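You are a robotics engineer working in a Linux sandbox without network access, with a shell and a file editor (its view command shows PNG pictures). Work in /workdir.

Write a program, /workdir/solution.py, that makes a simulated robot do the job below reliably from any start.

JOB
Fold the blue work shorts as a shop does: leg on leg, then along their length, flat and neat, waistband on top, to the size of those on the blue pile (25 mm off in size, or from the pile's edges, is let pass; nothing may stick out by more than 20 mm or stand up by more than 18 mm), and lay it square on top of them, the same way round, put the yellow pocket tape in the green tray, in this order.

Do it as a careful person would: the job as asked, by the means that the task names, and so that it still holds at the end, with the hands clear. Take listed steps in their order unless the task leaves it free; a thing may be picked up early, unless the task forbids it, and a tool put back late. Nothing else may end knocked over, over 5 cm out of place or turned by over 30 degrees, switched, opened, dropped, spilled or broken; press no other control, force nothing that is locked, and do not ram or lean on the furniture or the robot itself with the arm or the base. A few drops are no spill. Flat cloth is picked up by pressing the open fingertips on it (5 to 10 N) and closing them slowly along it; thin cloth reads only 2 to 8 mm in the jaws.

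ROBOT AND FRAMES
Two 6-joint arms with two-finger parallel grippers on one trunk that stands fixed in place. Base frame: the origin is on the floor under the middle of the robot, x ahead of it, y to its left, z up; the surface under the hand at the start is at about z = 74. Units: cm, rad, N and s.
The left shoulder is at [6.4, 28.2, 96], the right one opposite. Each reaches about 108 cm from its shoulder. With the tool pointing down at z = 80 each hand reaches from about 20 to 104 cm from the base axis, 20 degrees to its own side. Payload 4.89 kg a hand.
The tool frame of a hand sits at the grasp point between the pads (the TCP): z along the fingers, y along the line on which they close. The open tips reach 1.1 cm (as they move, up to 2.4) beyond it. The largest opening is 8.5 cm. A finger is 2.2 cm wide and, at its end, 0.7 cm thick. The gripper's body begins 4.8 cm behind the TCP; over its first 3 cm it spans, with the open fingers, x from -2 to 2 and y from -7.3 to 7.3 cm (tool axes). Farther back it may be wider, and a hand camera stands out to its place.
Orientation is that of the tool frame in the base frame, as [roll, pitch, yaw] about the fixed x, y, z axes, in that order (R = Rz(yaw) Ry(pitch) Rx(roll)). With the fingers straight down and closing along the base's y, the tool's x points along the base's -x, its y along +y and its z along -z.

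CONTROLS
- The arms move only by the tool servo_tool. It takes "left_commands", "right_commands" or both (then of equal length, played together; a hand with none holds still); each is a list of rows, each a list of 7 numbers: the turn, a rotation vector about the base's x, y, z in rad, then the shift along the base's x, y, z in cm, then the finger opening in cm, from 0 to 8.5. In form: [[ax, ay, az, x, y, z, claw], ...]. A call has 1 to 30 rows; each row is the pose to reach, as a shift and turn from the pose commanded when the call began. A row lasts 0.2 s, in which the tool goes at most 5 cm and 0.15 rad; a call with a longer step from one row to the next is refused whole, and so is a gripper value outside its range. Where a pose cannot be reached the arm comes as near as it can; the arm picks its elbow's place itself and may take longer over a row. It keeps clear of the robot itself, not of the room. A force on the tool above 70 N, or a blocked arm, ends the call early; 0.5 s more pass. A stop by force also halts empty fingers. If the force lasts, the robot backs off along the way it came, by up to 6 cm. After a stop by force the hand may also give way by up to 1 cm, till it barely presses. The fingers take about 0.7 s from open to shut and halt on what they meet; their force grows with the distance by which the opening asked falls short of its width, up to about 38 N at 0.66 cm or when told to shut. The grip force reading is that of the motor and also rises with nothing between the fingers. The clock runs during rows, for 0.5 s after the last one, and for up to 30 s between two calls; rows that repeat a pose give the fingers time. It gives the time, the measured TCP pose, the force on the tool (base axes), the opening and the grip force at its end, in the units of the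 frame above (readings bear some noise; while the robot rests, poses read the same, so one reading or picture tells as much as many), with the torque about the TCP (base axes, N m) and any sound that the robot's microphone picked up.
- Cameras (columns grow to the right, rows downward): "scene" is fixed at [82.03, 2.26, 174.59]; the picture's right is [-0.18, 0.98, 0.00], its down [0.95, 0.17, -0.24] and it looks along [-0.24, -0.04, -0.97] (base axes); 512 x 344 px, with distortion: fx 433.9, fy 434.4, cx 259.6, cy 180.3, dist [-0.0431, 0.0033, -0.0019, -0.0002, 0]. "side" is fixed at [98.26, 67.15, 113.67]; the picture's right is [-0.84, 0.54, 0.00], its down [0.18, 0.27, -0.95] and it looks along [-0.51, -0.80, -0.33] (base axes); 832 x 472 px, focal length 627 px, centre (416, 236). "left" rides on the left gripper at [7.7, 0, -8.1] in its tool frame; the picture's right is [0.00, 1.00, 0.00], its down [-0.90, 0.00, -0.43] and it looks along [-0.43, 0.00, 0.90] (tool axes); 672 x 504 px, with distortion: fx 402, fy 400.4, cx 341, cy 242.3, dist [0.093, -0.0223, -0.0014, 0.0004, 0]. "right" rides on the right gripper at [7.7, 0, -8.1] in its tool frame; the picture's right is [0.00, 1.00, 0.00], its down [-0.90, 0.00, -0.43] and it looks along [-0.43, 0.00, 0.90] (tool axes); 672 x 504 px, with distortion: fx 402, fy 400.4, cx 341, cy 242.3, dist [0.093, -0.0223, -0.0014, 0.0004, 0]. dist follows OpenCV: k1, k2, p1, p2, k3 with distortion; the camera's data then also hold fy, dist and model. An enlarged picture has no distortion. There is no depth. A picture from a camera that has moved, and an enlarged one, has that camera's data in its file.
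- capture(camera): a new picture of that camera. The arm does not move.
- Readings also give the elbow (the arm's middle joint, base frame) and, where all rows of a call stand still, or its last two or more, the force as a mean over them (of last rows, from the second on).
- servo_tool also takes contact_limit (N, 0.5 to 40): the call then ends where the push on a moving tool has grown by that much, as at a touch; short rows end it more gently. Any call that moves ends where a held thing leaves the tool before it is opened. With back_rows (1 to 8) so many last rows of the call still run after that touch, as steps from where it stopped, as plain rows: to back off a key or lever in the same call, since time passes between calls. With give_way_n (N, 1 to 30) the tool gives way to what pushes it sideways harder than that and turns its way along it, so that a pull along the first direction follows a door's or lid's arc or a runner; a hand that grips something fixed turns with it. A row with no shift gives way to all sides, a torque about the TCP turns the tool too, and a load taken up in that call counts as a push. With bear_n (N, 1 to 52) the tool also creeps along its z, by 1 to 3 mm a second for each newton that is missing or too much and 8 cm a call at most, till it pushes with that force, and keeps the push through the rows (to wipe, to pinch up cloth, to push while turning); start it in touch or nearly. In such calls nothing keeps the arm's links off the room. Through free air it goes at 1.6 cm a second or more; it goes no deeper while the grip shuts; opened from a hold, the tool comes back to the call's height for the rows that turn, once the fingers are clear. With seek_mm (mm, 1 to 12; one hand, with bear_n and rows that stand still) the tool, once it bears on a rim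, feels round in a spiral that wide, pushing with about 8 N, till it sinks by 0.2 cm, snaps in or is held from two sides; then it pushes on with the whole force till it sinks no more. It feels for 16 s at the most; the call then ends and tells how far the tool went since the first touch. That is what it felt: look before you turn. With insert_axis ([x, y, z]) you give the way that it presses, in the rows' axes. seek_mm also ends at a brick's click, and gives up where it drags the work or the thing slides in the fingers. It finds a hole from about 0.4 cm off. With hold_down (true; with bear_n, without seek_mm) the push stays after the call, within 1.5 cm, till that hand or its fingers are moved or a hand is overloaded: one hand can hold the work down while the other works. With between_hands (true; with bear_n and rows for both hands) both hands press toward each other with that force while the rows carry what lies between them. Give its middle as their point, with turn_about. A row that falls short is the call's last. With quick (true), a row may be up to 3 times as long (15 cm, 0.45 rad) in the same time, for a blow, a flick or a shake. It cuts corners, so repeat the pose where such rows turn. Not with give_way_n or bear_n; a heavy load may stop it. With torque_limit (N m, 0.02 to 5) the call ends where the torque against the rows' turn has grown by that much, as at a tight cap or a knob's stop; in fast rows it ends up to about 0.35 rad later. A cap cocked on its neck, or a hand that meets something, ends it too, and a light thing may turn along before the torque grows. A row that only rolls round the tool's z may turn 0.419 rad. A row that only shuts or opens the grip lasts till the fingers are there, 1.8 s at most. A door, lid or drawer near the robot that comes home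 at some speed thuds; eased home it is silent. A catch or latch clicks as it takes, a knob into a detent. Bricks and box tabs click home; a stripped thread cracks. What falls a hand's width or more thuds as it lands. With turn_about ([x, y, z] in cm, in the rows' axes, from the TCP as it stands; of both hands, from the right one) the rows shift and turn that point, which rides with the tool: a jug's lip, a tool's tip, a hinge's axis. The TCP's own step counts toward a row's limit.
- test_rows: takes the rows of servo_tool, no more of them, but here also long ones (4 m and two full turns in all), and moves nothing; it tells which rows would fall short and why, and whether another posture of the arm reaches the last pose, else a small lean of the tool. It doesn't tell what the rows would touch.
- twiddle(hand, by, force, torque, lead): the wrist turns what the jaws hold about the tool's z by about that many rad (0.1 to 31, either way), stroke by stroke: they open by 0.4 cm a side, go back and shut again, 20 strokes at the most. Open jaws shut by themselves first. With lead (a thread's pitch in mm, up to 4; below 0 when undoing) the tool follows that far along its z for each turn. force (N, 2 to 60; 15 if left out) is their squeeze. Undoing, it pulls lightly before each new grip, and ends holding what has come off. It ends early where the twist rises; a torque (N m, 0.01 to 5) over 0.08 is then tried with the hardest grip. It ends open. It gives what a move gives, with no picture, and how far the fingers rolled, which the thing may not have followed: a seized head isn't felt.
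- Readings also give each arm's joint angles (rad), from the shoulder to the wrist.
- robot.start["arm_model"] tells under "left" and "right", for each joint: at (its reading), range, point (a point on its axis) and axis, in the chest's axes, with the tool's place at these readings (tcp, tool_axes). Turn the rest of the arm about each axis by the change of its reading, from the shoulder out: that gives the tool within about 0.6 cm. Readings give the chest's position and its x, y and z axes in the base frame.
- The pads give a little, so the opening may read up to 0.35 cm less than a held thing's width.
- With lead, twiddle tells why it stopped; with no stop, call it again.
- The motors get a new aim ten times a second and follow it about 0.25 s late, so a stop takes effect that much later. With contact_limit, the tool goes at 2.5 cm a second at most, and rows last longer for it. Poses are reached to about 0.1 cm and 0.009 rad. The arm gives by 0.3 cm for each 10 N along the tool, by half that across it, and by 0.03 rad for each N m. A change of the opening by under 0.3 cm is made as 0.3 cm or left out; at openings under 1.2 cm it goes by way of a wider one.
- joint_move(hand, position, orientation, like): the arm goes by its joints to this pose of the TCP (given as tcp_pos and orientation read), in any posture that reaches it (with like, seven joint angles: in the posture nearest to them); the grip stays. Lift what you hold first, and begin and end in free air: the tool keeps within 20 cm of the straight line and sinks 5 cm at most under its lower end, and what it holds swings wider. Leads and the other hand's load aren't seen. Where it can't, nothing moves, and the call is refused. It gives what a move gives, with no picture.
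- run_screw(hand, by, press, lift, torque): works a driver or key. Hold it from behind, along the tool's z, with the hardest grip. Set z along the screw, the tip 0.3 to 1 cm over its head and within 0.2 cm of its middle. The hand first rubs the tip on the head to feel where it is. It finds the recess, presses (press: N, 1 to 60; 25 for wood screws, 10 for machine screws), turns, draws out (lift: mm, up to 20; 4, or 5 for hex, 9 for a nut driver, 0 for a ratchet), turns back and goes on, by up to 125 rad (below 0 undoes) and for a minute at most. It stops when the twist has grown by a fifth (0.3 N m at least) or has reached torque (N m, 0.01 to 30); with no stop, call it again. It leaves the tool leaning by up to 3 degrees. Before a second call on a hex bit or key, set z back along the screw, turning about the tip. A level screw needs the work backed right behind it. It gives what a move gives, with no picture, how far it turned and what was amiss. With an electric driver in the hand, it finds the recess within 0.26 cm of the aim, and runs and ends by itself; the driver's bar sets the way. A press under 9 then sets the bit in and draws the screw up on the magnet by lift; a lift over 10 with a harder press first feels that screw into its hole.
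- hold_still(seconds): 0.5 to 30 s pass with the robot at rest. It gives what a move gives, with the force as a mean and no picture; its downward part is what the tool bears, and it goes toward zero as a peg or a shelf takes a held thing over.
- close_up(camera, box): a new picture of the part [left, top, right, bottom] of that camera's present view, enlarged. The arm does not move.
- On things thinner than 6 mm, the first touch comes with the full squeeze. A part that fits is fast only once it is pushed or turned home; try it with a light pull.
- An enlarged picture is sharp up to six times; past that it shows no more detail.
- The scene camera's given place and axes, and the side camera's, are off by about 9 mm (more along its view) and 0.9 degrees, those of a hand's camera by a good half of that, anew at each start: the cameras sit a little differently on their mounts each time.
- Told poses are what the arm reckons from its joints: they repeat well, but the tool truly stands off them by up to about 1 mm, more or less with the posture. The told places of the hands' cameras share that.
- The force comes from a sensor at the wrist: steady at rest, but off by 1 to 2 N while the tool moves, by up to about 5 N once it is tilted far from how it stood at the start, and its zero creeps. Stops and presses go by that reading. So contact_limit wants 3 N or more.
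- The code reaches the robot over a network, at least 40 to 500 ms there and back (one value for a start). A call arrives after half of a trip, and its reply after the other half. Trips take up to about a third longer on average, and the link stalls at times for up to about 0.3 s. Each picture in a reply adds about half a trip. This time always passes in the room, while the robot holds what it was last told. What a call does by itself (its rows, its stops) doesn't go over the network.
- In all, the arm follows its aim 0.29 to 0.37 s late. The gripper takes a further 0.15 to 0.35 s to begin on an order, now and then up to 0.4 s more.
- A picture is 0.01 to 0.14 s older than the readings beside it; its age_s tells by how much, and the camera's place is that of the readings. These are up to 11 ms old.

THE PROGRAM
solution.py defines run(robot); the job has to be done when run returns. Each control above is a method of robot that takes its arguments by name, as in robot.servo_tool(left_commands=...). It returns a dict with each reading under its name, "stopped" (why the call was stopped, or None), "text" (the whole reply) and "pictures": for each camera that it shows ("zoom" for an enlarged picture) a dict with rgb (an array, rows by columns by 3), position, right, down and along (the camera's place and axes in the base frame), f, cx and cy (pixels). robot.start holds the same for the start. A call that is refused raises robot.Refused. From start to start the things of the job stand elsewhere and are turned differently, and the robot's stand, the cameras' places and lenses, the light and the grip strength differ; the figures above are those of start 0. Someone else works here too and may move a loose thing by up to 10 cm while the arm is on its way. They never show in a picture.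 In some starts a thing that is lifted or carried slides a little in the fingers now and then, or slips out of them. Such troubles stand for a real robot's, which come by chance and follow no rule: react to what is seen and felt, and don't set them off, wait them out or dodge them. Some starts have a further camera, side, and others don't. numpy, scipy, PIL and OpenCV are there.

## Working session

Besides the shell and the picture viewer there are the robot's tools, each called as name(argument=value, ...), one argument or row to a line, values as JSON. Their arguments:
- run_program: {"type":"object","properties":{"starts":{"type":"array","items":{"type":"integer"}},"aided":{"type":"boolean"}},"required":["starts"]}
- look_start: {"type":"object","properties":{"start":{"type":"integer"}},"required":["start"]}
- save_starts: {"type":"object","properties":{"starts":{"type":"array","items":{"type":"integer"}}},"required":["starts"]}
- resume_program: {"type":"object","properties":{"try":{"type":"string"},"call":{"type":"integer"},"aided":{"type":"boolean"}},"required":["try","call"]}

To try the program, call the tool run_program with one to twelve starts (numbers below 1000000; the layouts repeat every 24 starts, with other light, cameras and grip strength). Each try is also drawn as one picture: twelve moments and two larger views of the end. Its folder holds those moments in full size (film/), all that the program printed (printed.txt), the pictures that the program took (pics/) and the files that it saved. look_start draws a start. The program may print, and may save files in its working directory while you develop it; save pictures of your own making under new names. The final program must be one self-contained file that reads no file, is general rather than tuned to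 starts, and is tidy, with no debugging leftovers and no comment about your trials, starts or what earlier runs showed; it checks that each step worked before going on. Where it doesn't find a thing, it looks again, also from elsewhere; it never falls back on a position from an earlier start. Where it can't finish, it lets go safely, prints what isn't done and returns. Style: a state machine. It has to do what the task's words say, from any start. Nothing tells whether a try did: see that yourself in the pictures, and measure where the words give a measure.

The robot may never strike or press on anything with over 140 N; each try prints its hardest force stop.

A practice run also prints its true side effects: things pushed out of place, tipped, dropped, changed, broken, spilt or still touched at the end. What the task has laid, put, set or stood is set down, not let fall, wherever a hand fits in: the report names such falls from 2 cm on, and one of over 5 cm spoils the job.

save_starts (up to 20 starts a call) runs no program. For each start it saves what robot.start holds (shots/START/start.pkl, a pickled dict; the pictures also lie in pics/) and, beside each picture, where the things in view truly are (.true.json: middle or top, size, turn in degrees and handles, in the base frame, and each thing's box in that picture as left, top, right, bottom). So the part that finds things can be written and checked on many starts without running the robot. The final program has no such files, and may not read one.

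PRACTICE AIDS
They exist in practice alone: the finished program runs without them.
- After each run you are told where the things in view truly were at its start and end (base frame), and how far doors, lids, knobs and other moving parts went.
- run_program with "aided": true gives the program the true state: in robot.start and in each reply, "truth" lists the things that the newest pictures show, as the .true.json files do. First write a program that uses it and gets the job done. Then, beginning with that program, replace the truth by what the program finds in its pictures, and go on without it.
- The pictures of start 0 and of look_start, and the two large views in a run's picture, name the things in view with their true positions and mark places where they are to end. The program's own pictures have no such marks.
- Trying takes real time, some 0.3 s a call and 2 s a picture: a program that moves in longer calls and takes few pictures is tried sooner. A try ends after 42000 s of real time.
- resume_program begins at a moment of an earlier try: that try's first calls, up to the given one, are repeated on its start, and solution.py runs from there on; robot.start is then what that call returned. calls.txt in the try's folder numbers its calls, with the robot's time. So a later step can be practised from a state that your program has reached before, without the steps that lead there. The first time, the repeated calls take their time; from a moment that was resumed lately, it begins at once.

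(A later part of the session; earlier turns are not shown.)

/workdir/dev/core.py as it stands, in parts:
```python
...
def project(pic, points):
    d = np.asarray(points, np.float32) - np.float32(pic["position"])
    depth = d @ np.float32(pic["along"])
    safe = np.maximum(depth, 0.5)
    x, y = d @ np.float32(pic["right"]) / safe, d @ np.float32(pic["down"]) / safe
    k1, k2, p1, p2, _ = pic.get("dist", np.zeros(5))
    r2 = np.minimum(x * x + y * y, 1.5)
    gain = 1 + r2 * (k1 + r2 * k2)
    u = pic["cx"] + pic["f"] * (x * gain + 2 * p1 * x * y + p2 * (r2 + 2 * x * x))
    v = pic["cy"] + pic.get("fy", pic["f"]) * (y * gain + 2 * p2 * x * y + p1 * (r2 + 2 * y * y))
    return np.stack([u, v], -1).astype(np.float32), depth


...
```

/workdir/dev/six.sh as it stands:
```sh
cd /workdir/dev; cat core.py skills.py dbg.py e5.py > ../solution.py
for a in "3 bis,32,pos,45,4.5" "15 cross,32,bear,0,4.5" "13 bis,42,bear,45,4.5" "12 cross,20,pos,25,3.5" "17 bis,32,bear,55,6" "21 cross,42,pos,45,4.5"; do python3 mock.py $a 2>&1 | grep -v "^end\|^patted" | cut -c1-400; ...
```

run_program(
  starts=[3,15,13,12,17,21],
  aided=true,
)

```text
start 3: the program ran to its end; ended at 131 s after 45 calls; force stops 0; side effects: none; picture: runs/009_start3/film.png
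truly, at the start (base frame, cm): blue work shorts middle [76.5, -0.6, 76.6], its own corners (two of the hem, then the upper outer ends) [[80.3, 6.5, 74.1], [78.5, -11.1, 74.1], [76.2, 0.5, 76.1], [79.3, 1.0, 76.8]], the middle of its top edge [81.5, 5.8, 76.4], 21% lying open; yellow pocket tape middle [70.3, 31.2, 75.4], turned 158.0 degrees; green tray top [55.5, -36.0, 74.4], turned -90.0 degrees; green tray middle [55.5, -36.0, 75.2], turned -90.0 degrees; folded blue work shorts middle [85.7, -34.5, 76.4], turned -90.0 degrees; folded blue work shorts middle [84.9, -34.6, 74.8], turned -93.0 degrees
truly, at the end (base frame, cm): blue work shorts middle [73.7, 18.4, 74.8], its own corners (two of the hem, then the upper outer ends) [[62.0, 40.9, 76.4], [61.1, -12.0, 74.8], [95.7, 1.3, 75.0], [87.2, 28.2, 74.1]], the middle of its top edge [94.2, 19.6, 74.1], 61% lying open; yellow pocket tape middle [51.8, -20.6, 75.4], turned 160.0 degrees; green tray top [55.5, -36.0, 74.4], turned -90.0 degrees
bis 32.0 pos 45.0 4.5

start 15: the program ran to its end; ended at 176 s after 67 calls; force stops 0; side effects: none; picture: runs/009_start15/film.png
truly, at the start (base frame, cm): blue work shorts middle [74.2, 2.3, 76.6], its own corners (two of the hem, then the upper outer ends) [[77.2, 9.8, 74.1], [77.4, -7.8, 74.1], [73.8, 3.4, 76.1], [76.8, 4.3, 76.8]], the middle of its top edge [78.5, 9.3, 76.4], 21% lying open; yellow pocket tape middle [61.9, 26.0, 75.4], turned -39.0 degrees; green tray top [60.5, -36.0, 74.4], turned -90.0 degrees; folded blue work shorts middle [82.1, -30.8, 76.4], turned -89.0 degrees; green tray middle [60.5, -36.0, 75.2], turned -90.0 degrees; folded blue work shorts middle [81.3, -31.0, 74.8], turned -92.0 degrees
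truly, at the end (base frame, cm): blue work shorts middle [83.7, -20.4, 77.8], its own corners (two of the hem, then the upper outer ends) [[99.4, -2.4, 76.7], [79.6, -43.5, 77.4], [97.7, -31.8, 76.7], [98.7, -12.4, 74.4]], the middle of its top edge [96.7, -17.9, 80.7], 40% lying open; yellow pocket tape middle [57.9, -21.5, 75.4], turned -37.0 degrees; green tray top [60.5, -36.0, 74.4], turned -90.0 degrees; folded blue work shorts middle [82.1, -30.8, 76.4], turned -89.0 degrees; folded blue work shorts middle [81.3, -31.0, 74.8], turned -92.0 degrees; green tray middle [60.5, -36.0, 75.2], turned -90.0 degrees
cross 32.0 bear 0.0 4.5
end {'name': 'blue work shorts', 'centre': [83.7, -20.4, 77.8], 'corners': [[69.3, -45.0, 78.6], [97.7, -31.8, 76.7], [99.4, -2.4, 76.7], [69.9, -15.4, 78.1]], 'top_z': 82.7, 'own_corners': [[99.4, -2.4, 76.7], [79.6, -43.5, 77.4], [97.7, -31.8, 76.7], [98.7, -12.4, 74.4]], 'lies_open': 0.4, 'neck': [96.7, -17.9, 80.7]} pile [ 67.5 -15.3] 0.20012512410801264
patted {'name': 'blue work shorts', 'centre': [83.7, -20.4, 77.8], 'corners': [[69.3, -45.0, 78.5], [97.7, -31.8, 76.7], [99.4, -2.4, 76.7], [69.9, -15.3, 77.9]], 'top_z': 82.7, 'own_corners': [[99.4, -2.4, 76.7], [79.6, -43.5, 77.4], [97.7, -31.8, 76.7], [98.7, -12.4, 74.4]], 'lies_open': 0.4, 'neck': [96.7, -17.9, 80.7]}

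start 13: the program ran to its end; ended at 147 s after 70 calls; force stops 0; side effects: none; picture: runs/009_start13/film.png
truly, at the start (base frame, cm): blue work shorts middle [81.3, 4.2, 76.6], its own corners (two of the hem, then the upper outer ends) [[81.6, 12.3, 74.1], [87.8, -4.2, 74.1], [80.5, 5.1, 76.1], [83.1, 7.0, 76.8]], the middle of its top edge [83.0, 12.3, 76.4], 21% lying open; yellow pocket tape middle [54.1, 13.7, 75.4], turned 41.0 degrees; green tray top [55.5, -36.0, 74.4], turned -90.0 degrees; green tray middle [55.5, -36.0, 75.2], turned -90.0 degrees; folded blue work shorts middle [84.9, -35.3, 76.4], turned -98.0 degrees; folded blue work shorts middle [84.4, -34.6, 74.8], turned -100.0 degrees
truly, at the end (base frame, cm): blue work shorts middle [85.6, -27.1, 78.7], its own corners (two of the hem, then the upper outer ends) [[86.0, -12.5, 74.1], [88.4, -46.2, 78.4], [96.8, -39.5, 79.0], [92.6, -18.0, 75.6]], the middle of its top edge [97.6, -25.0, 79.8], 34% lying open; yellow pocket tape middle [53.1, -21.5, 75.4], turned 39.0 degrees; green tray top [55.5, -36.0, 74.4], turned -90.0 degrees; folded blue work shorts middle [84.9, -35.3, 76.4], turned -98.0 degrees; folded blue work shorts middle [84.4, -34.6, 74.8], turned -100.0 degrees; green tray middle [55.5, -36.0, 75.2], turned -90.0 degrees
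bis 42.0 bear 45.0 4.5
end {'name': 'blue work shorts', 'centre': [85.6, -27.1, 78.7], 'corners': [[70.4, -44.2, 78.9], [88.4, -46.2, 78.4], [100.1, -18.7, 79.5], [73.8, -18.9, 79.4]], 'top_z': 83.5, 'own_corners': [[86.0, -12.5, 74.1], [88.4, -46.2, 78.4], [96.8, -39.5, 79.0], [92.6, -18.0, 75.6]], 'lies_open': 0.33, 'neck': [97.6, -25.0, 79.8]} pile [ 72.4 -18.1] -5.789372930272748
patted {'name': 'blue work shorts', 'centre': [85.6, -27.1, 78.7], 'corners': [[70.4, -44.3, 78.7], [88.4, -46.2, 78.4], [100.1, -18.7, 79.4], [73.9, -18.8, 79.1]], 'top_z': 83.5, 'own_corners': [[86.0, -12.5, 74.1], [88.4, -46.2, 78.4], [96.8, -39.5, 79.0], [92.6, -18.0, 75.6]], 'lies_open': 0.34, 'neck': [97.6, -25.0, 79.8]}

start 12: the program ran to its end; ended at 178 s after 73 calls; force stops 0; side effects: none; picture: runs/009_start12/film.png
truly, at the start (base frame, cm): blue work shorts middle [78.3, 5.8, 76.6], its own corners (two of the hem, then the upper outer ends) [[80.3, 13.7, 74.1], [82.9, -3.8, 74.1], [77.7, 6.8, 76.1], [80.6, 8.1, 76.8]], the middle of its top edge [81.6, 13.3, 76.4], 21% lying open; yellow pocket tape middle [63.5, 36.3, 75.4], turned 55.0 degrees; green tray top [55.5, -36.0, 74.4], turned -90.0 degrees; green tray middle [55.5, -36.0, 75.2], turned -90.0 degrees; folded blue work shorts middle [82.1, -37.1, 76.4], turned -108.0 degrees; folded blue work shorts middle [82.4, -35.8, 74.8], turned -110.0 degrees
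truly, at the end (base frame, cm): blue work shorts middle [85.5, -28.4, 78.0], its own corners (two of the hem, then the upper outer ends) [[81.6, -12.6, 74.1], [81.5, -50.4, 77.9], [97.0, -40.8, 77.4], [92.1, -22.5, 74.1]], the middle of its top edge [90.8, -24.7, 77.3], 36% lying open; yellow pocket tape middle [53.6, -21.9, 75.4], turned 56.0 degrees; green tray top [55.5, -36.0, 74.4], turned -90.0 degrees; folded blue work shorts middle [82.1, -37.1, 76.4], turned -108.0 degrees; folded blue work shorts middle [82.4, -35.8, 74.8], turned -110.0 degrees; green tray middle [55.5, -36.0, 75.2], turned -90.0 degrees
cross 20.0 pos 25.0 3.5
end {'name': 'blue work shorts', 'centre': [85.5, -28.4, 78.0], 'corners': [[67.5, -47.7, 78.9], [82.0, -51.4, 78.7], [97.7, -16.3, 74.5], [81.7, -11.3, 74.9]], 'top_z': 82.6, 'own_corners': [[81.6, -12.6, 74.1], [81.5, -50.4, 77.9], [97.0, -40.8, 77.4], [92.1, -22.5, 74.1]], 'lies_open': 0.36, 'neck': [90.8, -24.7, 77.3]} pile [ 74.1 -18.7] -16.605155298629597
patted {'name': 'blue work shorts', 'centre': [85.5, -28.4, 78.0], 'corners': [[67.4, -47.7, 78.8], [82.0, -51.4, 78.7], [97.7, -16.3, 74.5], [81.7, -11.3, 74.9]], 'top_z': 82.6, 'own_corners': [[81.6, -12.6, 74.1], [81.5, -50.4, 77.9], [97.0, -40.8, 77.4], [92.1, -22.5, 74.1]], 'lies_open': 0.36, 'neck': [90.8, -24.7, 77.3]}

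start 17: the program ran to its end; ended at 139 s after 67 calls; force stops 0; side effects: none; picture: runs/009_start17/film.png
truly, at the start (base frame, cm): blue work shorts middle [79.1, 6.2, 76.6], its own corners (two of the hem, then the upper outer ends) [[81.0, 14.0, 74.1], [83.8, -3.4, 74.1], [78.5, 7.2, 76.1], [81.4, 8.5, 76.8]], the middle of its top edge [82.4, 13.7, 76.4], 21% lying open; yellow pocket tape middle [65.0, 30.6, 75.4], turned 138.0 degrees; green tray top [55.5, -31.0, 74.4], turned -90.0 degrees; green tray middle [55.5, -31.0, 75.2], turned -90.0 degrees; folded blue work shorts middle [76.9, -26.6, 76.4], turned -79.0 degrees; folded blue work shorts middle [76.3, -26.2, 74.8], turned -82.0 degrees
truly, at the end (base frame, cm): blue work shorts middle [74.6, -24.8, 78.5], its own corners (two of the hem, then the upper outer ends) [[81.3, -38.6, 78.2], [71.0, -38.8, 78.3], [90.4, -27.9, 80.6], [93.0, -26.5, 77.0]], the middle of its top edge [90.4, -12.5, 80.8], 31% lying open; yellow pocket tape middle [52.3, -17.0, 75.4], turned 139.0 degrees; green tray top [55.5, -31.0, 74.4], turned -90.0 degrees; folded blue work shorts middle [76.9, -26.6, 76.4], turned -79.0 degrees; folded blue work shorts middle [76.3, -26.2, 74.8], turned -82.0 degrees; green tray middle [55.5, -31.0, 75.2], turned -90.0 degrees
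bis 32.0 bear 55.0 6.0
end {'name': 'blue work shorts', 'centre': [74.6, -24.8, 78.6], 'corners': [[60.6, -14.9, 78.5], [66.2, -41.0, 79.9], [93.3, -26.5, 77.8], [90.8, -11.7, 78.0]], 'top_z': 81.4, 'own_corners': [[81.3, -38.6, 78.2], [71.0, -38.8, 78.3], [90.4, -27.9, 80.6], [93.0, -26.5, 77.0]], 'lies_open': 0.31, 'neck': [90.4, -12.5, 80.8]} pile [ 60.8 -13.7] 9.211458397567554
patted {'name': 'blue work shorts', 'centre': [74.6, -24.8, 78.5], 'corners': [[60.5, -14.8, 78.1], [66.2, -41.0, 79.5], [93.3, -26.5, 77.8], [90.8, -11.7, 78.0]], 'top_z': 81.3, 'own_corners': [[81.3, -38.6, 78.2], [71.0, -38.8, 78.3], [90.4, -27.9, 80.6], [93.0, -26.5, 77.0]], 'lies_open': 0.31, 'neck': [90.4, -12.5, 80.8]}

start 21: the program ran to its end; ended at 144 s after 44 calls; force stops 0; side effects: none; picture: runs/009_start21/film.png
truly, at the start (base frame, cm): blue work shorts middle [60.2, 0.4, 76.6], its own corners (two of the hem, then the upper outer ends) [[65.4, 6.6, 74.1], [60.0, -10.2, 74.1], [60.1, 1.6, 76.1], [63.2, 1.5, 76.8]], the middle of its top edge [66.5, 5.7, 76.4], 21% lying open; yellow pocket tape middle [41.1, 24.2, 75.4], turned 30.0 degrees; green tray top [40.5, -41.0, 74.4], turned -90.0 degrees; folded blue work shorts middle [69.5, -34.7, 76.4], turned -89.0 degrees; folded blue work shorts middle [68.7, -35.0, 74.8], turned -91.0 degrees; green tray middle [40.5, -41.0, 75.2], turned -90.0 degrees
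truly, at the end (base frame, cm): blue work shorts middle [53.0, 13.4, 75.1], its own corners (two of the hem, then the upper outer ends) [[42.6, 46.0, 74.4], [44.8, -20.8, 74.2], [67.8, -2.0, 74.5], [68.5, 27.3, 76.4]], the middle of its top edge [68.8, 11.8, 74.1], 58% lying open; yellow pocket tape middle [38.2, -27.5, 75.4], turned 33.0 degrees; green tray top [40.5, -41.0, 74.4], turned -90.0 degrees
cross 42.0 pos 45.0 4.5
```

```bash
cd /workdir/runs; for n in 3 15 13 12 17 21; do echo "=== $n"; grep -v "capture\|  own" 009_start$n/log.txt | sed 's/np.float64//g; s/np.float32//g' | awk '/^== pinch2/{p=1} p' | grep -v "^time\|^left_\|^right_\|^chest\|^$" | cut -c1-190 | head -90; done | head -330
```

```text
=== 3
== pinch2
  #20 rows 19 wall 698 t 45.5  R [69.4  9.2 83.3] F[-0.6  0.3 -0.7] o0.52
[68.2  6.5] [0.4 0.9] ok True
right joints allow a turn about the tool's z of: [3.665, -2.269]
== stretch2
  #21 rows 6 wall 780 t 48.6  L [ 79.   33.8 116. ] F[-1.2 -0.6 -0.9] o0.43 R [ 78.5  -2.8 115.9] F[-0.5  1.1 -2.2] o0.52
  #22 rows 17 wall 843 t 51.5 stopped in row 6 (right hand): the force on the tool changed by as muc L [ 79.1  37.9 115.9] F[-0.8 -3.8 -0.6] o0.43 R [ 78.5  -6.7 116. ] F[-0.6  3.1 -1.6] o0.
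span 44.34592221906987
== lay2
  #23 rows 28 wall 963 t 58.8  L [ 68.9  30.7 126.5] F[-0.1 -0.1  0.7] o8.53 R [ 62.9  -5.  125.5] F[-0.3  0.  -0.9] o8.53
waist 0.0 ()
ws [(array([67. , -8.2]), array([-0.2,  1. ]), 144.90565490722656), (array([95.5, 24.8]), array([-1. , -0.3]), 109.4339599609375)]
== pinchX
  #26 rows 21 wall 1097 t 66.8  L [71.7 45.9 83.4] F[-0.5 -0.5 -0.9] o0.41 R [56.6 -4.2 83.3] F[-0.1  0.  -1.2] o0.61
40.51286423484854 ((array([73.8, 49.2]), array([-0.6, -0.8]), 123.7735824584961), (array([53.8, -6.8]), array([0.8, 0.5]), 109.4339599609375)) ok True
== stretch2
  #27 rows 9 wall 1175 t 70.3  L [ 85.2  41.6 122.1] F[-0.7 -0.9 -1.4] o0.41 R [ 84.7 -10.7 122.1] F[-0.9  0.8 -2.1] o0.52
  #28 rows 9 wall 1224 t 72.7 stopped in row 4 (right hand): the force on the tool changed by as muc L [ 85.2  44.3 122.1] F[-0.6 -3.4 -1.2] o0.41 R [ 84.7 -13.4 122. ] F[ 0.5  2.5 -1.2] o0.
span 57.62692877019611
== lay2
  #29 rows 30 wall 1356 t 80.9  L [ 68.9  30.6 126.5] F[-0.4  0.1  0.2] o8.53 R [ 62.9  -4.9 125.7] F[-0.5 -0.2 -0.5] o8.53
waist 0.0 ()
ws [(array([84.5, -9.5]), array([-0.7,  0.7]), 115.47169494628906), (array([84.5, -9.5]), array([-0.7,  0.7]), 115.47169494628906)]
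== pinchX
  #32 rows 22 wall 1506 t 90.0  L [56.6 41.9 83.4] F[ 0.3 -1.  -0.3] o0.41 R [81.9 -6.5 83.3] F[-0.7  0.6 -1.3] o0.35
43.74903978199153 ((array([84.5, -9.5]), array([-0.7,  0.7]), 115.47169494628906), (array([55.5, 45.8]), array([ 0.2, -1. ]), 112.45282745361328)) ok True
== stretch2
  #33 rows 9 wall 1576 t 92.7  L [ 85.3  42.8 122.1] F[-1.2 -1.6 -1.7] o0.41 R [ 84.7 -11.8 122.2] F[-0.6  0.9 -2. ] o0.35
  #34 rows 8 wall 1628 t 95.0 stopped in row 4 (left hand): the force on the tool changed by as much L [ 85.3  45.3 122.1] F[-0.9 -3.7 -0.8] o0.41 R [ 84.7 -14.4 122.1] F[-0.5  3.2 -1.4] o0.
span 59.679408389527566
== lay2
  #35 rows 30 wall 1767 t 102.7  L [ 69.   30.6 126.4] F[-0.3 -0.4  0.1] o8.53 R [ 62.9  -4.9 125.6] F[-0.4 -0.4 -0.3] o8.53
  #36 rows 1 wall 1770 t 103.9  L [ 69.   30.7 126.4] F[-0.4 -0.1 -0.3] o8.53 R [ 62.9  -4.9 125.5] F[-0.5 -0.8 -0.9] o8.53
waist 0.0 ()
ws [(array([ 57.2, -16. ]), array([0.1, 1. ]), 88.3018798828125), (array([80.5, 22.8]), array([-0.2, -1. ]), 123.01885986328125)]
== pinchX
  #39 rows 21 wall 2058 t 115.9  L [55.6 42.  83.3] F[ 0.4 -0.5 -0.5] o0.55 R [90.   5.2 83.5] F[-0.9  0.1 -1.5] o0.23
38.021299593751415 ((array([52.5, 44.5]), array([ 0.9, -0.5]), 126.03773498535156), (array([94. ,  4.8]), array([-1. , -0.1]), 95.84905242919922)) ok True
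== stretch2
  #40 rows 9 wall 2128 t 118.7  L [ 85.3  41.  122.1] F[-0.6 -0.5 -1.6] o0.52 R [ 84.7 -10.  122.1] F[-0.3  0.3 -1. ] o0.23
  #41 rows 10 wall 2195 t 121.4 stopped in row 5 (right hand): the force on the tool changed by as muc L [ 85.4  44.8 122.2] F[-0.9 -1.8 -1.5] o0.52 R [ 84.7 -13.8 122.1] F[-0.2  1.7 -0.7] o
span 58.538793687616746
== lay2
  #42 rows 30 wall 2350 t 129.2  L [ 68.9  30.6 126.4] F[-0.4  0.4  0.5] o8.53 R [ 62.8  -4.8 125.5] F[-1.2 -0.9 -0.8] o8.53
  #43 rows 1 wall 2353 t 130.3  L [ 69.   30.6 126.4] F[-0.6  0.3  0.5] o8.53 R [ 63.   -5.  125.6] F[-0.8 -0.6 -0.4] o8.53
waist 1.1776781 ((0.8361084), (1.0))
ws [(array([94.5,  3. ]), array([-0.8,  0.5]), 98.11319732666016), (array([91.2, 32.5]), array([-0.8, -0.5]), 138.1132049560547)]
=== 15
== pinch2
  #19 rows 20 wall 721 t 48.0  R [74.  10.6 83.3] F[ 0.6 -0.1 -1.1] o0.41
[73.8  7.5] [0.1 1. ] ok True
right joints allow a turn about the tool's z of: [4.014, -1.92]
== stretch2
  #20 rows 6 wall 775 t 50.2  L [ 78.6  36.8 116. ] F[-0.4 -0.4 -1.8] o0.48 R [ 79.1  -0.7 116. ] F[ 0.3 -0.6 -1.2] o0.41
  #21 rows 17 wall 826 t 53.0 stopped in row 5 (left hand): the force on the tool changed by as much L [ 78.5  40.4 115.9] F[ 0.4 -3.  -1.2] o0.48 R [ 79.2  -4.5 115.8] F[ 0.1  1.5 -1. ] o0.
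span 44.637979234573955
== lay2
  #22 rows 28 wall 956 t 61.0  L [ 69.   32.8 126.5] F[0.2 0.3 0.4] o8.53 R [ 62.9  -2.9 125.7] F[ 0.1 -1.2 -0.4] o8.53
waist 1.4738933 ((0.9988273), (1.0))
W (array([95.8, 28.5]), array([-0.9, -0.3]), 127.56756591796875) (array([80.5, -4.5]), array([-0.3,  1. ]), 104.8648681640625)
== pinchW
  #25 rows 21 wall 1211 t 74.4  L [91.4 26.7 83.3] F[ 0.1  0.1 -0.2] o0.28 R [79.1  0.1 83.4] F[-0.1 -0.9 -0.7] o0.48
ok True {'left': (0.058001559431772876), 'right': (0.058001559431758665)}
lay3 [95. 16.] 10.0 3.9621733961049235
== stretchW
run 58.0
  #26 rows 20 wall 1309 t 79.6  L [ 35.5  19.7 125.1] F[ 0.2  0.7 -0.3] o0.28 R [ 40.3  -7.9 125. ] F[ 0.7  0.2 -1.4] o0.48
  #27 rows 6 wall 1352 t 82.3 stopped in row 4 (left hand): the force on the tool changed by as much L [ 35.   22.7 125.1] F[ 0.5 -2.5 -0.8] o0.28 R [ 40.8 -10.9 125. ] F[-0.2  1.2 -1.1] o0.
span 34.12797756314247
== lay3
  #29 rows 30 wall 1487 t 90.3  L [ 78.7  29.1 109.7] F[ 0.7 -0.1  1.1] o7.56 R [ 78.4  -4.5 109.5] F[ 0.5 -0.7 -0.2] o7.56
  #30 rows 3 wall 1493 t 92.1  L [ 72.1  27.4 120.5] F[0.7 0.5 0.8] o8.53 R [ 69.5  -6.2 120.2] F[-0.4 -0.8 -0.2] o8.53
seats [(array([96.9, 17.1]), (10.20216948609631), (27.0, (1.0))), (array([96.9, 17.3]), (11.063932040401234), (27.1, (1.0)))]
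waist 1.4614366 ((0.9900245), (1.0)) [98.  16.1]
rise 27.05 cb 1.2704676204862455
== pinchCK
gap -0.568773009671176 {'left': (5.0, 11), 'right': (10.0, 11)}
  #34 rows 9 wall 1520 t 97.1  L [94.5 15.4 76.7] F[ 0.  -0.2  0.5] o4.48 R [72.5 12.7 76.8] F[ 0.4 -0.9  0.2] o4.52
  #35 rows 11 wall 1806 t 106.9  L [94.6 15.4 76.8] F[ 0.9 -0.3  7.3] o0.52 R [72.7 12.7 76.8] F[-1.3 -2.1  6.6] o0.69
None
left joints allow a tu
span 22.191294429286604 {'left': (3.63480930618101), 'right': (3.6348093061810207)}
lay4 [99. 32.] 5.0 5.436209100929881
run 50.0 gaps [0, 0, 2, 2, 2, 2, 2, 2, 2, 2, 2, 2, 2, 1, 1, 0, -1, 3, 3]
== hangCK
  #38 rows 27 wall 2034 t 114.8  L [ 67.2 -24.4 124.3] F[ 0.1  0.3 -1.9] o0.52 R [ 50.2 -16.  112.3] F[ 0.9 -1.6 -2. ] o0.36
== lay4
  #41 rows 30 wall 2232 t 123.3  L [ 76.6  30.9 116.5] F[ 0.4 -0.2  0.6] o8.53 R [ 71.6  -3.3 115.8] F[ 0.8 -0.3 -0.3] o8.48
  #42 rows 1 wall 2236 t 124.6  L [ 76.7  30.8 116.5] F[0.2 0.3 0.8] o8.53 R [ 71.6  -3.3 116. ] F[1.2 0.3 0.2] o8.48
side [-0.7 -0.8 -0.8 -0.7 -0.5 -0.3 -0.4 -0.2 -0.3 -0.4 -0.4 -0.3]
side [ 0.1 -0.1 -0.2 -0.1  0.1  0.2  0.1  0.2  0.1 -0.1 -0.2 -0.1]
doubled [99.5 32.2] 3.758180099980243 waist edge [0.6 0.5 0.4 0.6 0.4 0.7 0.6] width 29.400000000000002
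== pinchKM
gap 10.799999999999997 {'left': (0.0, -86), 'right': (0.0, 94)}
  #46 rows 10 wall 2269 t 129.6  L [72.2 27.7 77.2] F[-0.1  0.8  6.5] o4.56 R [73.7  3.8 76.9] F[ 1.  -0.7  0.7] o4.52
  #47 rows 11 wall 2500 t 139.2  L [72.3 27.6 76.9] F[1.1 0.7 6.7] o0.80 R [73.7  3.9 76.9] F[-0.6  0.   7. ] o0.84
None
left joints allow a
span 23.81781715387329 {'left': (-179.63846780645036), 'right': (0.3615321935496354)}
most {'left': (27.0), 'right': (29.0)} gaps [18, 18, 18, 17, 15, 14, 13, 12, 11, 10, 10, 10]
== hangKM
  #50 rows 30 wall 2680 t 148.3  L [ 94.2 -16.8 105.6] F[-0.3 -0.8 -3.1] o0.32 R [ 97.6 -41.3 106.9] F[ 0.6 -0.7 -1.1] o0.84
  #51 rows 3 wall 2717 t 150.0  L [ 94.6 -17.1 105.9] F[-0.2  0.1 -3.6] o0.32 R [ 97.7 -41.7 107.3] F[ 0.4 -0.6 -1.4] o0.84
== onpile
  #54 rows 12 wall 2808 t 154.7  L [ 69.5 -18.1  81.1] F[0.9 0.1 2.1] o0.32 R [ 69.6 -41.9  81. ] F[ 0.6 -0.4 -0.1] o0.84
== release
  #58 rows 14 wall 2915 t 162.0  L [65.6  8.4 97.2] F[ 0.3 -0.1 -0.7] o8.53 R [ 81.  -30.4 108.5] F[ 0.5 -1.2  0. ] o8.53
[{'name': 'blue work shorts', 'centre': [83.7, -20.4, 77.8], 'corners': [[69.3, -45.0, 78.6], [97.7, -31.8, 76.7], [99.4, -2.4, 76.7], [69.9, -15.4, 78.1]], 'top_z': 82.7, 'own_corners': [[9
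== pat
  #63 rows 16 wall 2953 t 168.8  L [ 44.   46.  116.2] F[0.8 0.7 0.9] o8.53 R [ 69.  -19.4  81. ] F[ 0.  -0.5  1. ] o0.00
  #64 rows 9 wall 3003 t 171.8  R [ 69.1 -38.3  81. ] F[ 0.5 -1.2  0.6] o0.00
  #65 rows 9 wall 3028 t 174.6  R [ 80.9 -30.3 108.7] F[ 0.  -0.8 -0.5] o8.48
=== 13
== pinch2
  #19 rows 21 wall 793 t 44.8  R [65.5  9.5 83.3] F[-0.6  0.7 -0.4] o0.36
[66.   6.5] [-0.1  1. ] ok True
right joints allow a turn about the tool's z of: [4.189, -1.745]
== stretch2
  #20 rows 7 wall 837 t 46.9  L [ 74.9  34.  115.9] F[-0.8  0.5 -0.7] o0.48 R [ 74.8  -2.6 116. ] F[ 0.   0.1 -0.8] o0.36
  #21 rows 17 wall 885 t 49.5 stopped in row 5 (left hand): the force on the tool changed by as much L [ 75.   37.6 116. ] F[-0.6 -1.9  0.1] o0.48 R [ 74.8  -6.4 116. ] F[-0.6  2.6 -0.8] o0.
span 43.70411942431221
== lay2
  #22 rows 29 wall 1004 t 56.8  L [ 68.6  30.9 126.5] F[ 0.  -0.4 -0.3] o8.52 R [ 62.3  -3.7 126.1] F[-0.4  0.  -0.5] o8.47
waist 1.4113925 ((1.0), (0.99753696))
W (array([90.8, 19.5]), array([-1. , -0.1]), 120.0) (array([73.2, -8.8]), array([-0.4,  0.9]), 115.6756820678711)
== pinchW
  #25 rows 21 wall 1143 t 64.0  L [87.1 18.1 83.3] F[-0.1  0.2 -0.8] o0.29 R [72.7 -4.9 83.3] F[ 0.1 -0.3 -0.4] o0.65
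ok True {'left': (-51.74191222671392), 'right': (-123.68270147189601)}
lay3 [95. 10.] 0.0 1.7434118561741876
== stretchW
run 60.0
  #26 rows 19 wall 1240 t 68.7  L [ 35.   23.5 125.1] F[ 0.1 -0.5 -1.3] o0.29 R [ 35.   -3.5 125.2] F[-0.1  0.  -1.3] o0.60
  #27 rows 7 wall 1270 t 70.3 stopped in row 3 (left hand): the force on the tool changed by as much L [ 35.   24.8 125.1] F[-0.7 -2.8 -1.2] o0.29 R [ 35.   -4.8 125.1] F[0.2 3.  0.1] o0.65
span 29.599516049500117
== lay3
  #29 rows 30 wall 1381 t 77.3  L [ 71.8  25.5 120.5] F[-0.5  0.1 -0.2] o8.47 R [ 69.   -8.2 120.3] F[-0.8 -0.2  1.1] o8.47
  #30 rows 1 wall 1384 t 78.3  L [ 71.8  25.3 120.5] F[ 0.  -0.3 -0.3] o8.47 R [ 69.1  -8.  120.1] F[ 0.2 -1.   0.6] o8.47
seats [(array([96.4, 10.1]), (0.8937331544209381), (27.1, (1.0))), (array([96.4,  9.8]), (2.756432363666112), (27.1, (1.0)))]
waist 1.1068102 ((0.68184274), (0.99946094)) [98.9  9.4]
rise 27.1 cb 0.6211819304734302
== pinchCK
gap 0.5649547865474922 {'left': (10.0, 2), 'right': (20.0, 2)}
  #34 rows 9 wall 1404 t 81.5  L [93.7  9.2 76.8] F[0.  0.1 0.7] o4.51 R [71.4  9.1 76.9] F[ 0.2 -0.2  3.2] o4.56
  #35 rows 11 wall 1681 t 91.6  L [93.8  9.2 76.9] F[-1.4  0.9  7.2] o0.60 R [71.6  9.1 76.9] F[-0.8 -0.5  7.7] o0.67
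None
left joints allow a tu
span 22.099835515376974 {'left': (1.6704251501511473), 'right': (1.670425150151151)}
lay4 [85. 44.] 35.0 2.2676944721049006
run 50.0 gaps [1, 0, 3, 3, 3, 3, 3, 2, 2, 2, 2, 2, 2, 1, 0, 0, 1, 2, 1, 1]
== hangCK
  #38 rows 25 wall 1839 t 97.8  L [ 74.2 -22.8 126.9] F[-0.7  2.3  0. ] o0.53 R [ 57.9 -21.1 112.1] F[-0.2  0.9 -0.4] o0.24
== lay4
  #41 rows 30 wall 2016 t 106.0  L [ 76.4  34.1 116.5] F[ 0.2 -0.1  0.6] o8.52 R [ 68.7  -0.6 115.9] F[-0.5 -0.9  0.7] o8.52
  #42 rows 1 wall 2019 t 106.9  L [ 76.5  34.1 116.5] F[ 0.1 -0.5  0.1] o8.52 R [ 68.8  -0.6 115.8] F[-0.4 -0.1  0.7] o8.52
side [-1.1 -1.3 -1.5 -1.7 -1.6 -1.6 -1.5 -1.4 -1.2 -1.  -0.7 -0.6]
side [ 0.6  0.2 -0.1 -0.3 -0.2 -0.3 -0.2 -0.3 -0.1  0.   0.2  0.4]
doubled [85.5 45.3] 33.30772615402718 waist edge [1.3 1.2 1.  1.1 0.9 1.3 1.5] width 26.400000000000002
== pinchKM
gap 3.1468627436358325 {'left': (0.0, -57), 'right': (0.0, -57)}
  #46 rows 8 wall 2045 t 110.2  L [64.  27.8 77. ] F[0.2 0.2 2.4] o4.56 R [75.4 10.5 77. ] F[-0.3 -0.9  0.8] o4.51
  #47 rows 11 wall 2185 t 115.1  L [64.1 27.8 76.8] F[-0.2 -1.5  7.7] o0.41 R [75.5 10.6 76.8] F[0.6 0.5 7.2] o1.01
None
left joints allow 
span 20.695278747338037 {'left': (-180.12510531117718), 'right': (-180.12510531117715)}
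most {'left': (19.0), 'right': (29.0)} gaps [8, 9, 9, 9, 8, 6, 4, 3, 3, 3, 3, 3]
== hangKM
  #50 rows 30 wall 2352 t 122.4  L [ 89.7 -19.5 105.7] F[-0.4  1.6  0.2] o0.31 R [ 98.8 -39.6 106.8] F[-0.5  1.3 -0.7] o0.96
  #51 rows 5 wall 2384 t 124.2  L [ 91.1 -22.  106. ] F[-0.5  2.5  0.5] o0.31 R [100.1 -41.9 107.2] F[-0.1  0.5  0. ] o0.96
== onpile
  #54 rows 11 wall 2459 t 127.7  L [ 72.3 -20.8  80.3] F[-0.3  1.4  2.1] o0.31 R [ 70.3 -41.5  80.2] F[1.4 2.2 1.5] o0.91
== release
  #58 rows 15 wall 2566 t 132.4  R [ 84.7 -34.5 104.6] F[-1.2  0.3  0.5] o8.52
C [25.7  4.2]
  #61 rows 13 wall 2638 t 137.0  L [72.9  5.6 97.3] F[0.6 1.8 0.7] o8.52 R [ 84.2 -34.4 108.7] F[ 0.2 -0.6  0.5] o8.52
[{'name': 'blue work shorts', 'centre': [85.6, -27.1, 78.7], 'corners': [[70.4, -44.2, 78.9], [88.4, -46.2, 78.4], [100.1, -18.7, 79.5], [73.8, -18.9, 79.4]], 'top_z': 83.5, 'own_corners': [
== pat
  #66 rows 17 wall 2675 t 141.8  L [ 44.   45.9 116.1] F[0.3 0.  0. ] o8.52 R [ 73.5 -22.2  80.9] F[-0.2  0.1  1.4] o0.00
  #67 rows 9 wall 2721 t 144.3  R [ 71.5 -41.2  81.1] F[-0.2 -0.2  1.3] o0.00
  #68 rows 9 wall 2745 t 146.8  R [ 84.3 -34.3 108.6] F[-0.9 -0.7  0.3] o8.52
=== 12
== pinch2
  #20 rows 20 wall 796 t 50.9  R [74.1  6.7 83.4] F[ 0.   0.1 -0.8] o0.60
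[73.5  3.8] [0.2 1. ] ok True
right joints allow a turn about the tool's z of: [3.84, -2.094]
== stretch2
  #21 rows 6 wall 850 t 53.2  L [ 78.8  32.2 116. ] F[ 0.  -1.3 -2.3] o0.60 R [ 78.8  -4.8 115.9] F[-2.   0.4 -4.3] o0.55
  #22 rows 17 wall 912 t 56.0 stopped in row 5 (left hand): the force on the tool changed by as much L [ 78.8  35.8 116. ] F[-0.5 -3.7 -1.7] o0.65 R [ 78.7  -8.2 115.8] F[-0.8  3.1 -4.1] o0.
span 43.697142503519814
== lay2
  #23 rows 28 wall 1052 t 63.8  L [ 69.   29.  126.5] F[0.1 0.6 0. ] o8.53 R [ 62.8  -6.6 125.7] F[-0.6 -0.6  0. ] o8.53
waist 1.4771262 ((1.0), (1.0))
W (array([96.8, 22.5]), array([-1. , -0.2]), 112.43242645263672) (array([79.8, -9.8]), array([-0.3,  1. ]), 127.56756591796875)
== pinchW
  #26 rows 21 wall 1182 t 72.0  L [92.3 20.9 83.3] F[-0.7  0.1 -0.6] o0.28 R [78.5 -5.1 83.3] F[ 0.3 -0.4 -1. ] o0.93
ok True {'left': (0.1832967218244832), 'right': (0.183296721824469)}
lay3 [95. 10.] 0.0 1.7499221352903547
== stretchW
run 60.0
  #27 rows 20 wall 1274 t 77.2  L [ 35.   24.  125.1] F[ 0.  -0.5 -1.4] o0.28 R [ 35.   -4.1 125.1] F[ 0.6 -0.5 -0.9] o0.93
  #28 rows 6 wall 1311 t 79.6 stopped in row 4 (right hand): the force on the tool changed by as muc L [ 35.   26.9 125. ] F[ 0.  -2.3 -1.3] o0.28 R [ 35.   -6.9 125. ] F[ 0.1  1.4 -1.6] o0.
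span 33.79278721756052
== lay3
  #30 rows 30 wall 1414 t 87.1  L [ 79.1  25.9 109.7] F[ 0.1  0.2 -0.4] o7.53 R [ 77.2  -7.8 109.5] F[ 0.  -0.2 -0.6] o7.53
  #31 rows 3 wall 1418 t 88.8  L [ 71.8  25.3 120.5] F[-0.1  0.2  0.6] o8.53 R [ 69.2  -8.1 120.2] F[ 0.3 -0.2  0.1] o8.53
seats [(array([96.7, 10.3]), (1.6116171652610227), (27.6, (1.0))), (array([96.7, 11. ]), (1.837523629925926), (27.900000000000002, (1.0)))]
waist 1.1893809 ((0.72131145), (1.0)) [97. 10.]
rise 27.75 cb 0.6513561844710994
== pinchCK
gap 1.0809937748960898 {'left': (10.0, 2), 'right': (20.0, 2)}
  #35 rows 9 wall 1442 t 93.2  L [94.   9.9 76.7] F[-0.8  0.3  2.8] o4.55 R [71.   9.8 76.7] F[-1.   0.1  0.6] o4.47
  #36 rows 9 wall 1559 t 97.8  L [94.   9.9 77. ] F[-0.5  0.6  4.3] o0.53 R [70.9  9.9 77.1] F[-0.4 -0.5  1.1] o0.40
span 22.970747664899097 {'left': (1.5994030210707204), 'right': (1.5994030210707169)}
lay4 [89. 40.] 25.0 1.314269585859126
run 48.0 gaps [0, -1, -1, -1, 0, 1, 2, -1, 4, 4, 3, 3, 3, 3, 3, 3, 1, 1]
== hangCK
  #39 rows 21 wall 1711 t 104.2  L [ 90.3 -17.6 119.6] F[-2.8 -2.3 -2.6] o0.47 R [ 69.5 -20.6 112.8] F[-0.8  0.7 -5.1] o0.40
== lay4
  #42 rows 29 wall 1890 t 113.1  L [ 76.4  32.5 116.6] F[-0.4  0.5  0.5] o8.53 R [ 71.2  -0.9 116.3] F[0.2 0.1 0. ] o8.53
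side [-0.2 -0.3 -0.2 -0.1  0.   0.1  0.2  0.   0.1  0.2  0.  -0.1]
side [ 0.  -0.2 -0.1  0.   0.   0.1  0.2  0.   0.1  0.1  0.  -0.2]
doubled [89.2 39.8] 24.068489747832054 waist edge [0.3 0.1 0.  0.  0.3 0.2 0.9] width 29.8
== pinchKM
gap 11.200000000000003 {'left': (0.0, -66), 'right': (0.0, 114)}
  #46 rows 11 wall 1923 t 118.0  L [65.2 26.  76.9] F[-1.  -0.5  6. ] o3.55 R [75.   3.9 76.8] F[ 0.7 -0.3  2.7] o3.48
  #47 rows 9 wall 2181 t 126.9  L [65.2 25.9 77.2] F[ 0.2 -0.9  1.9] o0.65 R [75.   3.9 77.2] F[-0.2  0.5 -0.1] o0.20
span 24.09987619508011 {'left': (-180.03101954831874), 'right': (-0.031019548318724333)}
most {'left': (16.0), 'right': (29.0)} gaps [18, 19, 19, 18, 17, 16, 14, 13, 12, 11, 11, 11]
== hangKM
  #50 rows 30 wall 2387 t 135.8  L [ 87.5 -22.9 106. ] F[-1.9 -2.3 -3. ] o0.25 R [ 95.5 -47.  107.2] F[-0.8  0.6 -2.3] o0.20
  #51 rows 5 wall 2437 t 138.7  L [ 88.7 -25.3 105.9] F[-1.6 -2.8 -2.8] o0.25 R [ 96.5 -49.5 107.4] F[-0.7  0.5 -2.4] o0.20
== onpile
  #54 rows 11 wall 2534 t 143.8  L [ 74.2 -21.7  80.7] F[ 0.  -1.2  1. ] o0.25 R [ 67.4 -44.9  80.7] F[-0.3  0.5 -0.8] o0.20
== release
  #58 rows 14 wall 2707 t 149.7  R [ 85.2 -37.5 104.6] F[ 0.4 -0.8  0.4] o8.47
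C [17.7  1. ]
== pull
  #61 rows 16 wall 2891 t 156.5  R [ 87.2 -27.8  81.3] F[-0.6 -0.6  1.2] o0.35
gap -2.9578281660706436 ok True
  #62 rows 10 wall 2930 t 158.1 stopped in row 2 (right hand): the force on the tool changed by as muc R [ 87.6 -27.9  81.3] F[-0.7  0.6  2.2] o0.35
  #63 rows 9 wall 3006 t 161.5  R [ 85.1 -37.5 104.5] F[0.1 0.3 0.8] o8.53
  #64 rows 13 wall 3039 t 165.7  L [79.2  4.5 97.4] F[-1.6 -2.1 -1.3] o8.53 R [ 82.8 -36.9 108.7] F[ 1.  -0.6  0.2] o8.53
[{'name': 'blue work shorts', 'centre': [85.5, -28.4, 78.0], 'corners': [[67.5, -47.7, 78.9], [82.0, -51.4, 78.7], [97.7, -16.3, 74.5], [81.7, -11.3, 74.9]], 'top_z': 82.6, 'own_corners': [[
== pat
  #69 rows 16 wall 3072 t 171.8  L [ 44.  46. 116.] F[-0.4  0.1  0.2] o8.53 R [ 74.4 -22.9  80.9] F[ 0.3 -0.1  1.3] o0.00
  #70 rows 9 wall 3104 t 174.6  R [ 68.9 -41.2  81. ] F[ 0.1 -0.2  0.3] o0.00
  #71 rows 8 wall 3124 t 177.1  R [ 82.8 -36.8 108.6] F[ 0.1 -0.1  1. ] o8.53
=== 17
== pinch2
  #19 rows 21 wall 661 t 39.0  R [68.2 15.3 83.3] F[-1.  -0.3 -1.2] o0.48
[69.5 12.5] [-0.4  0.9] ok True
right joints allow a turn about the tool's z of: [4.363, -1.571]
== stretch2
  #20 rows 6 wall 716 t 40.9  L [ 72.7  40.1 115.9] F[-1.  -0.2 -2.5] o0.48 R [ 73.    3.5 116. ] F[ 1.2 -0.1 -1.5] o0.48
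  #21 rows 17 wall 786 t 43.5 stopped in row 5 (left hand): the force on the tool changed by as much L [ 72.7  44.  116. ] F[-1.5 -3.  -2.6] o0.48 R [ 73.   -0.4 115.9] F[ 0.5  3.3 -1. ] o0.
span 44.057666125113116
== lay2
  #22 rows 30 wall 920 t 51.4  L [ 66.7  36.6 126.4] F[-0.3  0.  -0.9] o8.52 R [ 57.6  -0.2 125.6] F[-0.6 -0.6 -0.1] o8.52
waist 1.3420668 ((0.9830634), (1.0))
W (array([88.2, 22.8]), array([-1. , -0.1]), 118.9189224243164) (array([70. , -1.8]), array([-0.8,  0.6]), 121.08108520507812)
== pinchW
  #25 rows 21 wall 1159 t 63.2  L [84.4 21.6 83.2] F[-0.4  0.5 -1. ] o0.31 R [68.5  1.1 83.3] F[-1.   0.3 -1.4] o0.29
ok True {'left': (-48.37929200525484), 'right': (-90.73135977449388)}
lay3 [89. 22.] 10.0 3.4920557421677323
== stretchW
run 52.0
  #26 rows 18 wall 1241 t 67.7  L [ 35.5  25.7 125.1] F[-0.7 -0.5 -1.6] o0.31 R [ 40.    0.3 125.1] F[-0.4  0.1 -2.4] o0.24
  #27 rows 8 wall 1265 t 69.2 stopped in row 3 (left hand): the force on the tool changed by as much L [ 35.4  26.7 125.1] F[ 0.1 -1.7 -1.7] o0.31 R [ 40.2  -0.7 125.1] F[-0.6  0.9 -1.5] o0.
span 27.85959693837212
== lay3
  #29 rows 30 wall 1372 t 76.9  L [ 69.4  33.  120.5] F[ 0.2  0.2 -0.1] o8.52 R [ 64.   -1.  120.1] F[ 0.3 -0.7 -0.2] o8.52
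  #30 rows 1 wall 1377 t 78.8  L [ 69.4  33.  120.4] F[0.5 0.1 0.6] o8.52 R [ 63.8  -1.1 120.3] F[-0.4 -0.2  0. ] o8.52
seats [(array([89.1, 19.6]), (6.222629045050576), (26.5, (0.975))), (array([89.1, 19.6]), (4.674612942486964), (27.0, (0.87692136)))]
waist 1.1614367 ((0.7361997), (1.0)) [89.4 19.4]
rise 26.75 cb 0.2281530736223905
== pinchCK
gap 0.6637956285957287 {'left': (0.0, 5), 'right': (10.0, 5)}
  #34 rows 8 wall 1397 t 81.6  L [86.5 19.1 76.8] F[-0.6 -0.1  0.6] o4.51 R [64.7 17.2 76.8] F[ 0.3 -0.6  1.4] o4.51
  #35 rows 11 wall 1642 t 90.9  L [86.6 19.1 76.8] F[-0.3 -0.9  7. ] o0.79 R [64.8 17.3 76.9] F[1.1 2.3 6.8] o1.03
None
left joints a
span 21.706189926148873 {'left': (0.8145212946896079), 'right': (0.8145212946896025)}
lay4 [93. 40.] 10.0 4.159563421100011
run 38.0 gaps [2, 1, 1, 1, 1, 2, 2, 2, 2, 2, 2, -1, 3, 2, -1, 4, 4]
== hangCK
  #38 rows 23 wall 1772 t 97.4  L [ 71.2  -8.  124.3] F[-0.1  0.6 -2.5] o0.65 R [ 53.8  -0.9 112.5] F[ 2.   2.1 -1.5] o0.96
== lay4
  #41 rows 30 wall 1915 t 104.2  L [ 78.2  37.  110.8] F[ 0.1  0.1 -1.3] o7.61 R [ 67.6   8.  110.3] F[ 0.2 -0.1 -0.9] o7.61
  #42 rows 2 wall 1919 t 105.5  L [ 75.1  36.8 116.4] F[-0.1 -0.3 -0.2] o8.47 R [ 67.7   1.9 115.8] F[ 0.3 -0.5 -1. ] o8.52
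side [ 1.3  0.4  0.5  0.6  0.5  0.6  0.7  0.5  0.3  0.  -0.2 -0.4]
side [ 0.1 -0.4 -0.2  0.  -0.1  0.1  0.3  0.3  0.2 -0.1 -0.2 -0.2]
doubled [92.7 40.3] 12.742103390014917 waist edge [ 0.3 -0.2 -0.2 -0.4 -2.3  0.3  1.7] width 27.3
== pinchKM
gap 8.700000000000006 {'left': (0.0, -77), 'right': (0.0, 103)}
  #46 rows 10 wall 1945 t 108.6  L [66.5 31.5 76.8] F[-0.8  0.5  1.1] o6.00 R [71.2 10.3 76.8] F[ 0.1 -0.3 -0.3] o6.00
  #47 rows 11 wall 2076 t 113.0  L [66.4 31.5 77. ] F[-1.5 -0.1  7.4] o1.13 R [71.2 10.5 76.9] F[-0.5  2.2  7.6] o0.89
None
left joints a
span 21.5359630468569 {'left': (-180.229602936551), 'right': (-0.22960293655103214)}
most {'left': (29.0), 'right': (29.0)} gaps [14, 13, 10, 9, 8, 8, 8, 8, 8, 8, 8, 8]
== hangKM
  #50 rows 30 wall 2265 t 119.9  L [ 90.5 -10.9 106.5] F[-0.8 -2.1 -3.5] o1.03 R [ 94.6 -32.8 106.8] F[ 0.6  2.6 -1.3] o0.79
  #51 rows 2 wall 2291 t 121.0  L [ 90.5 -10.9 107. ] F[ 0.2 -1.3 -4.3] o1.03 R [ 94.6 -32.7 107.4] F[-0.1  1.3 -1.6] o0.79
== onpile
  #54 rows 11 wall 2384 t 124.3  L [ 61.1 -16.4  79.9] F[-2.1 -1.5 -0.7] o1.03 R [ 64.6 -37.7  80. ] F[ 1.9 -0.2  2.2] o0.77
== release
  #58 rows 16 wall 2471 t 129.2  L [55.2  9.5 97.3] F[-0.7 -1.3 -3.2] o8.52 R [ 79.  -26.2 108.4] F[-1.1 -0.5 -0.5] o8.52
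[{'name': 'blue work shorts', 'centre': [74.6, -24.8, 78.6], 'corners': [[60.6, -14.9, 78.5], [66.2, -41.0, 79.9], [93.3, -26.5, 77.8], [90.8, -11.7, 78.0]], 'top_z': 81.4, 'own_corners': [[
== pat
  #63 rows 16 wall 2504 t 133.5  L [ 43.9  46.  116.1] F[-0.5 -0.3  0. ] o8.52 R [ 62.8 -17.4  81. ] F[-0.3  0.1  0.4] o0.00
  #64 rows 9 wall 2541 t 136.0  R [ 66.  -36.2  81. ] F[-0.1  0.2  1.6] o0.00
  #65 rows 9 wall 2565 t 138.5  R [ 78.8 -26.2 108.4] F[-0.6 -0.2 -0.6] o8.52
=== 21
== pinch2
  #19 rows 21 wall 686 t 47.1  R [70.2  8.  83.3] F[ 0.1  0.2 -0.5] o0.75
[71.2  5.2] [-0.4  0.9] ok True
right joints allow a turn about the tool's z of: [4.363, -1.571]
== stretch2
  #20 rows 7 wall 752 t 49.5  L [ 62.8  30.4 116. ] F[-0.4  0.2 -2.1] o0.47 R [ 63.   -6.4 116. ] F[-0.2  1.  -1.1] o0.75
  #21 rows 17 wall 802 t 51.8 stopped in row 3 (right hand): the force on the tool changed by as muc L [ 62.6  32.4 115.9] F[-0.6 -1.  -1.6] o0.47 R [ 62.9  -8.5 115.9] F[ 0.   2.4 -1.2] o0.
span 40.574726168344576
== lay2
  #22 rows 30 wall 931 t 59.7  L [ 60.4  27.1 126.3] F[-0.9  0.1 -0.1] o8.47 R [ 57.   -4.6 126.4] F[ 0.4 -0.6 -0.4] o8.53
waist 0.0 ()
ws [(array([ 56.8, -15.2]), array([-0.4,  0.9]), 107.92453002929688), (array([ 56.8, -15.2]), array([-0.4,  0.9]), 107.92453002929688)]
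== pinchX
  #25 rows 21 wall 1179 t 73.1  L [42.2 29.9 83.3] F[-0.5 -0.1 -0.5] o0.55 R [ 55.1 -11.5  83.4] F[-0.5  0.4 -0.8] o0.40
33.593241348933326 ((array([ 56.8, -15.2]), array([-0.4,  0.9]), 107.92453002929688), (array([39.2, 32.2]), array([ 0.9, -0.5]), 101.13206481933594)) ok True
== stretch2
  #26 rows 8 wall 1246 t 75.9  L [ 68.9  33.8 122.2] F[-0.9 -0.5 -2.1] o0.55 R [ 69.2  -9.8 122.2] F[-0.2  0.8 -0.7] o0.40
```

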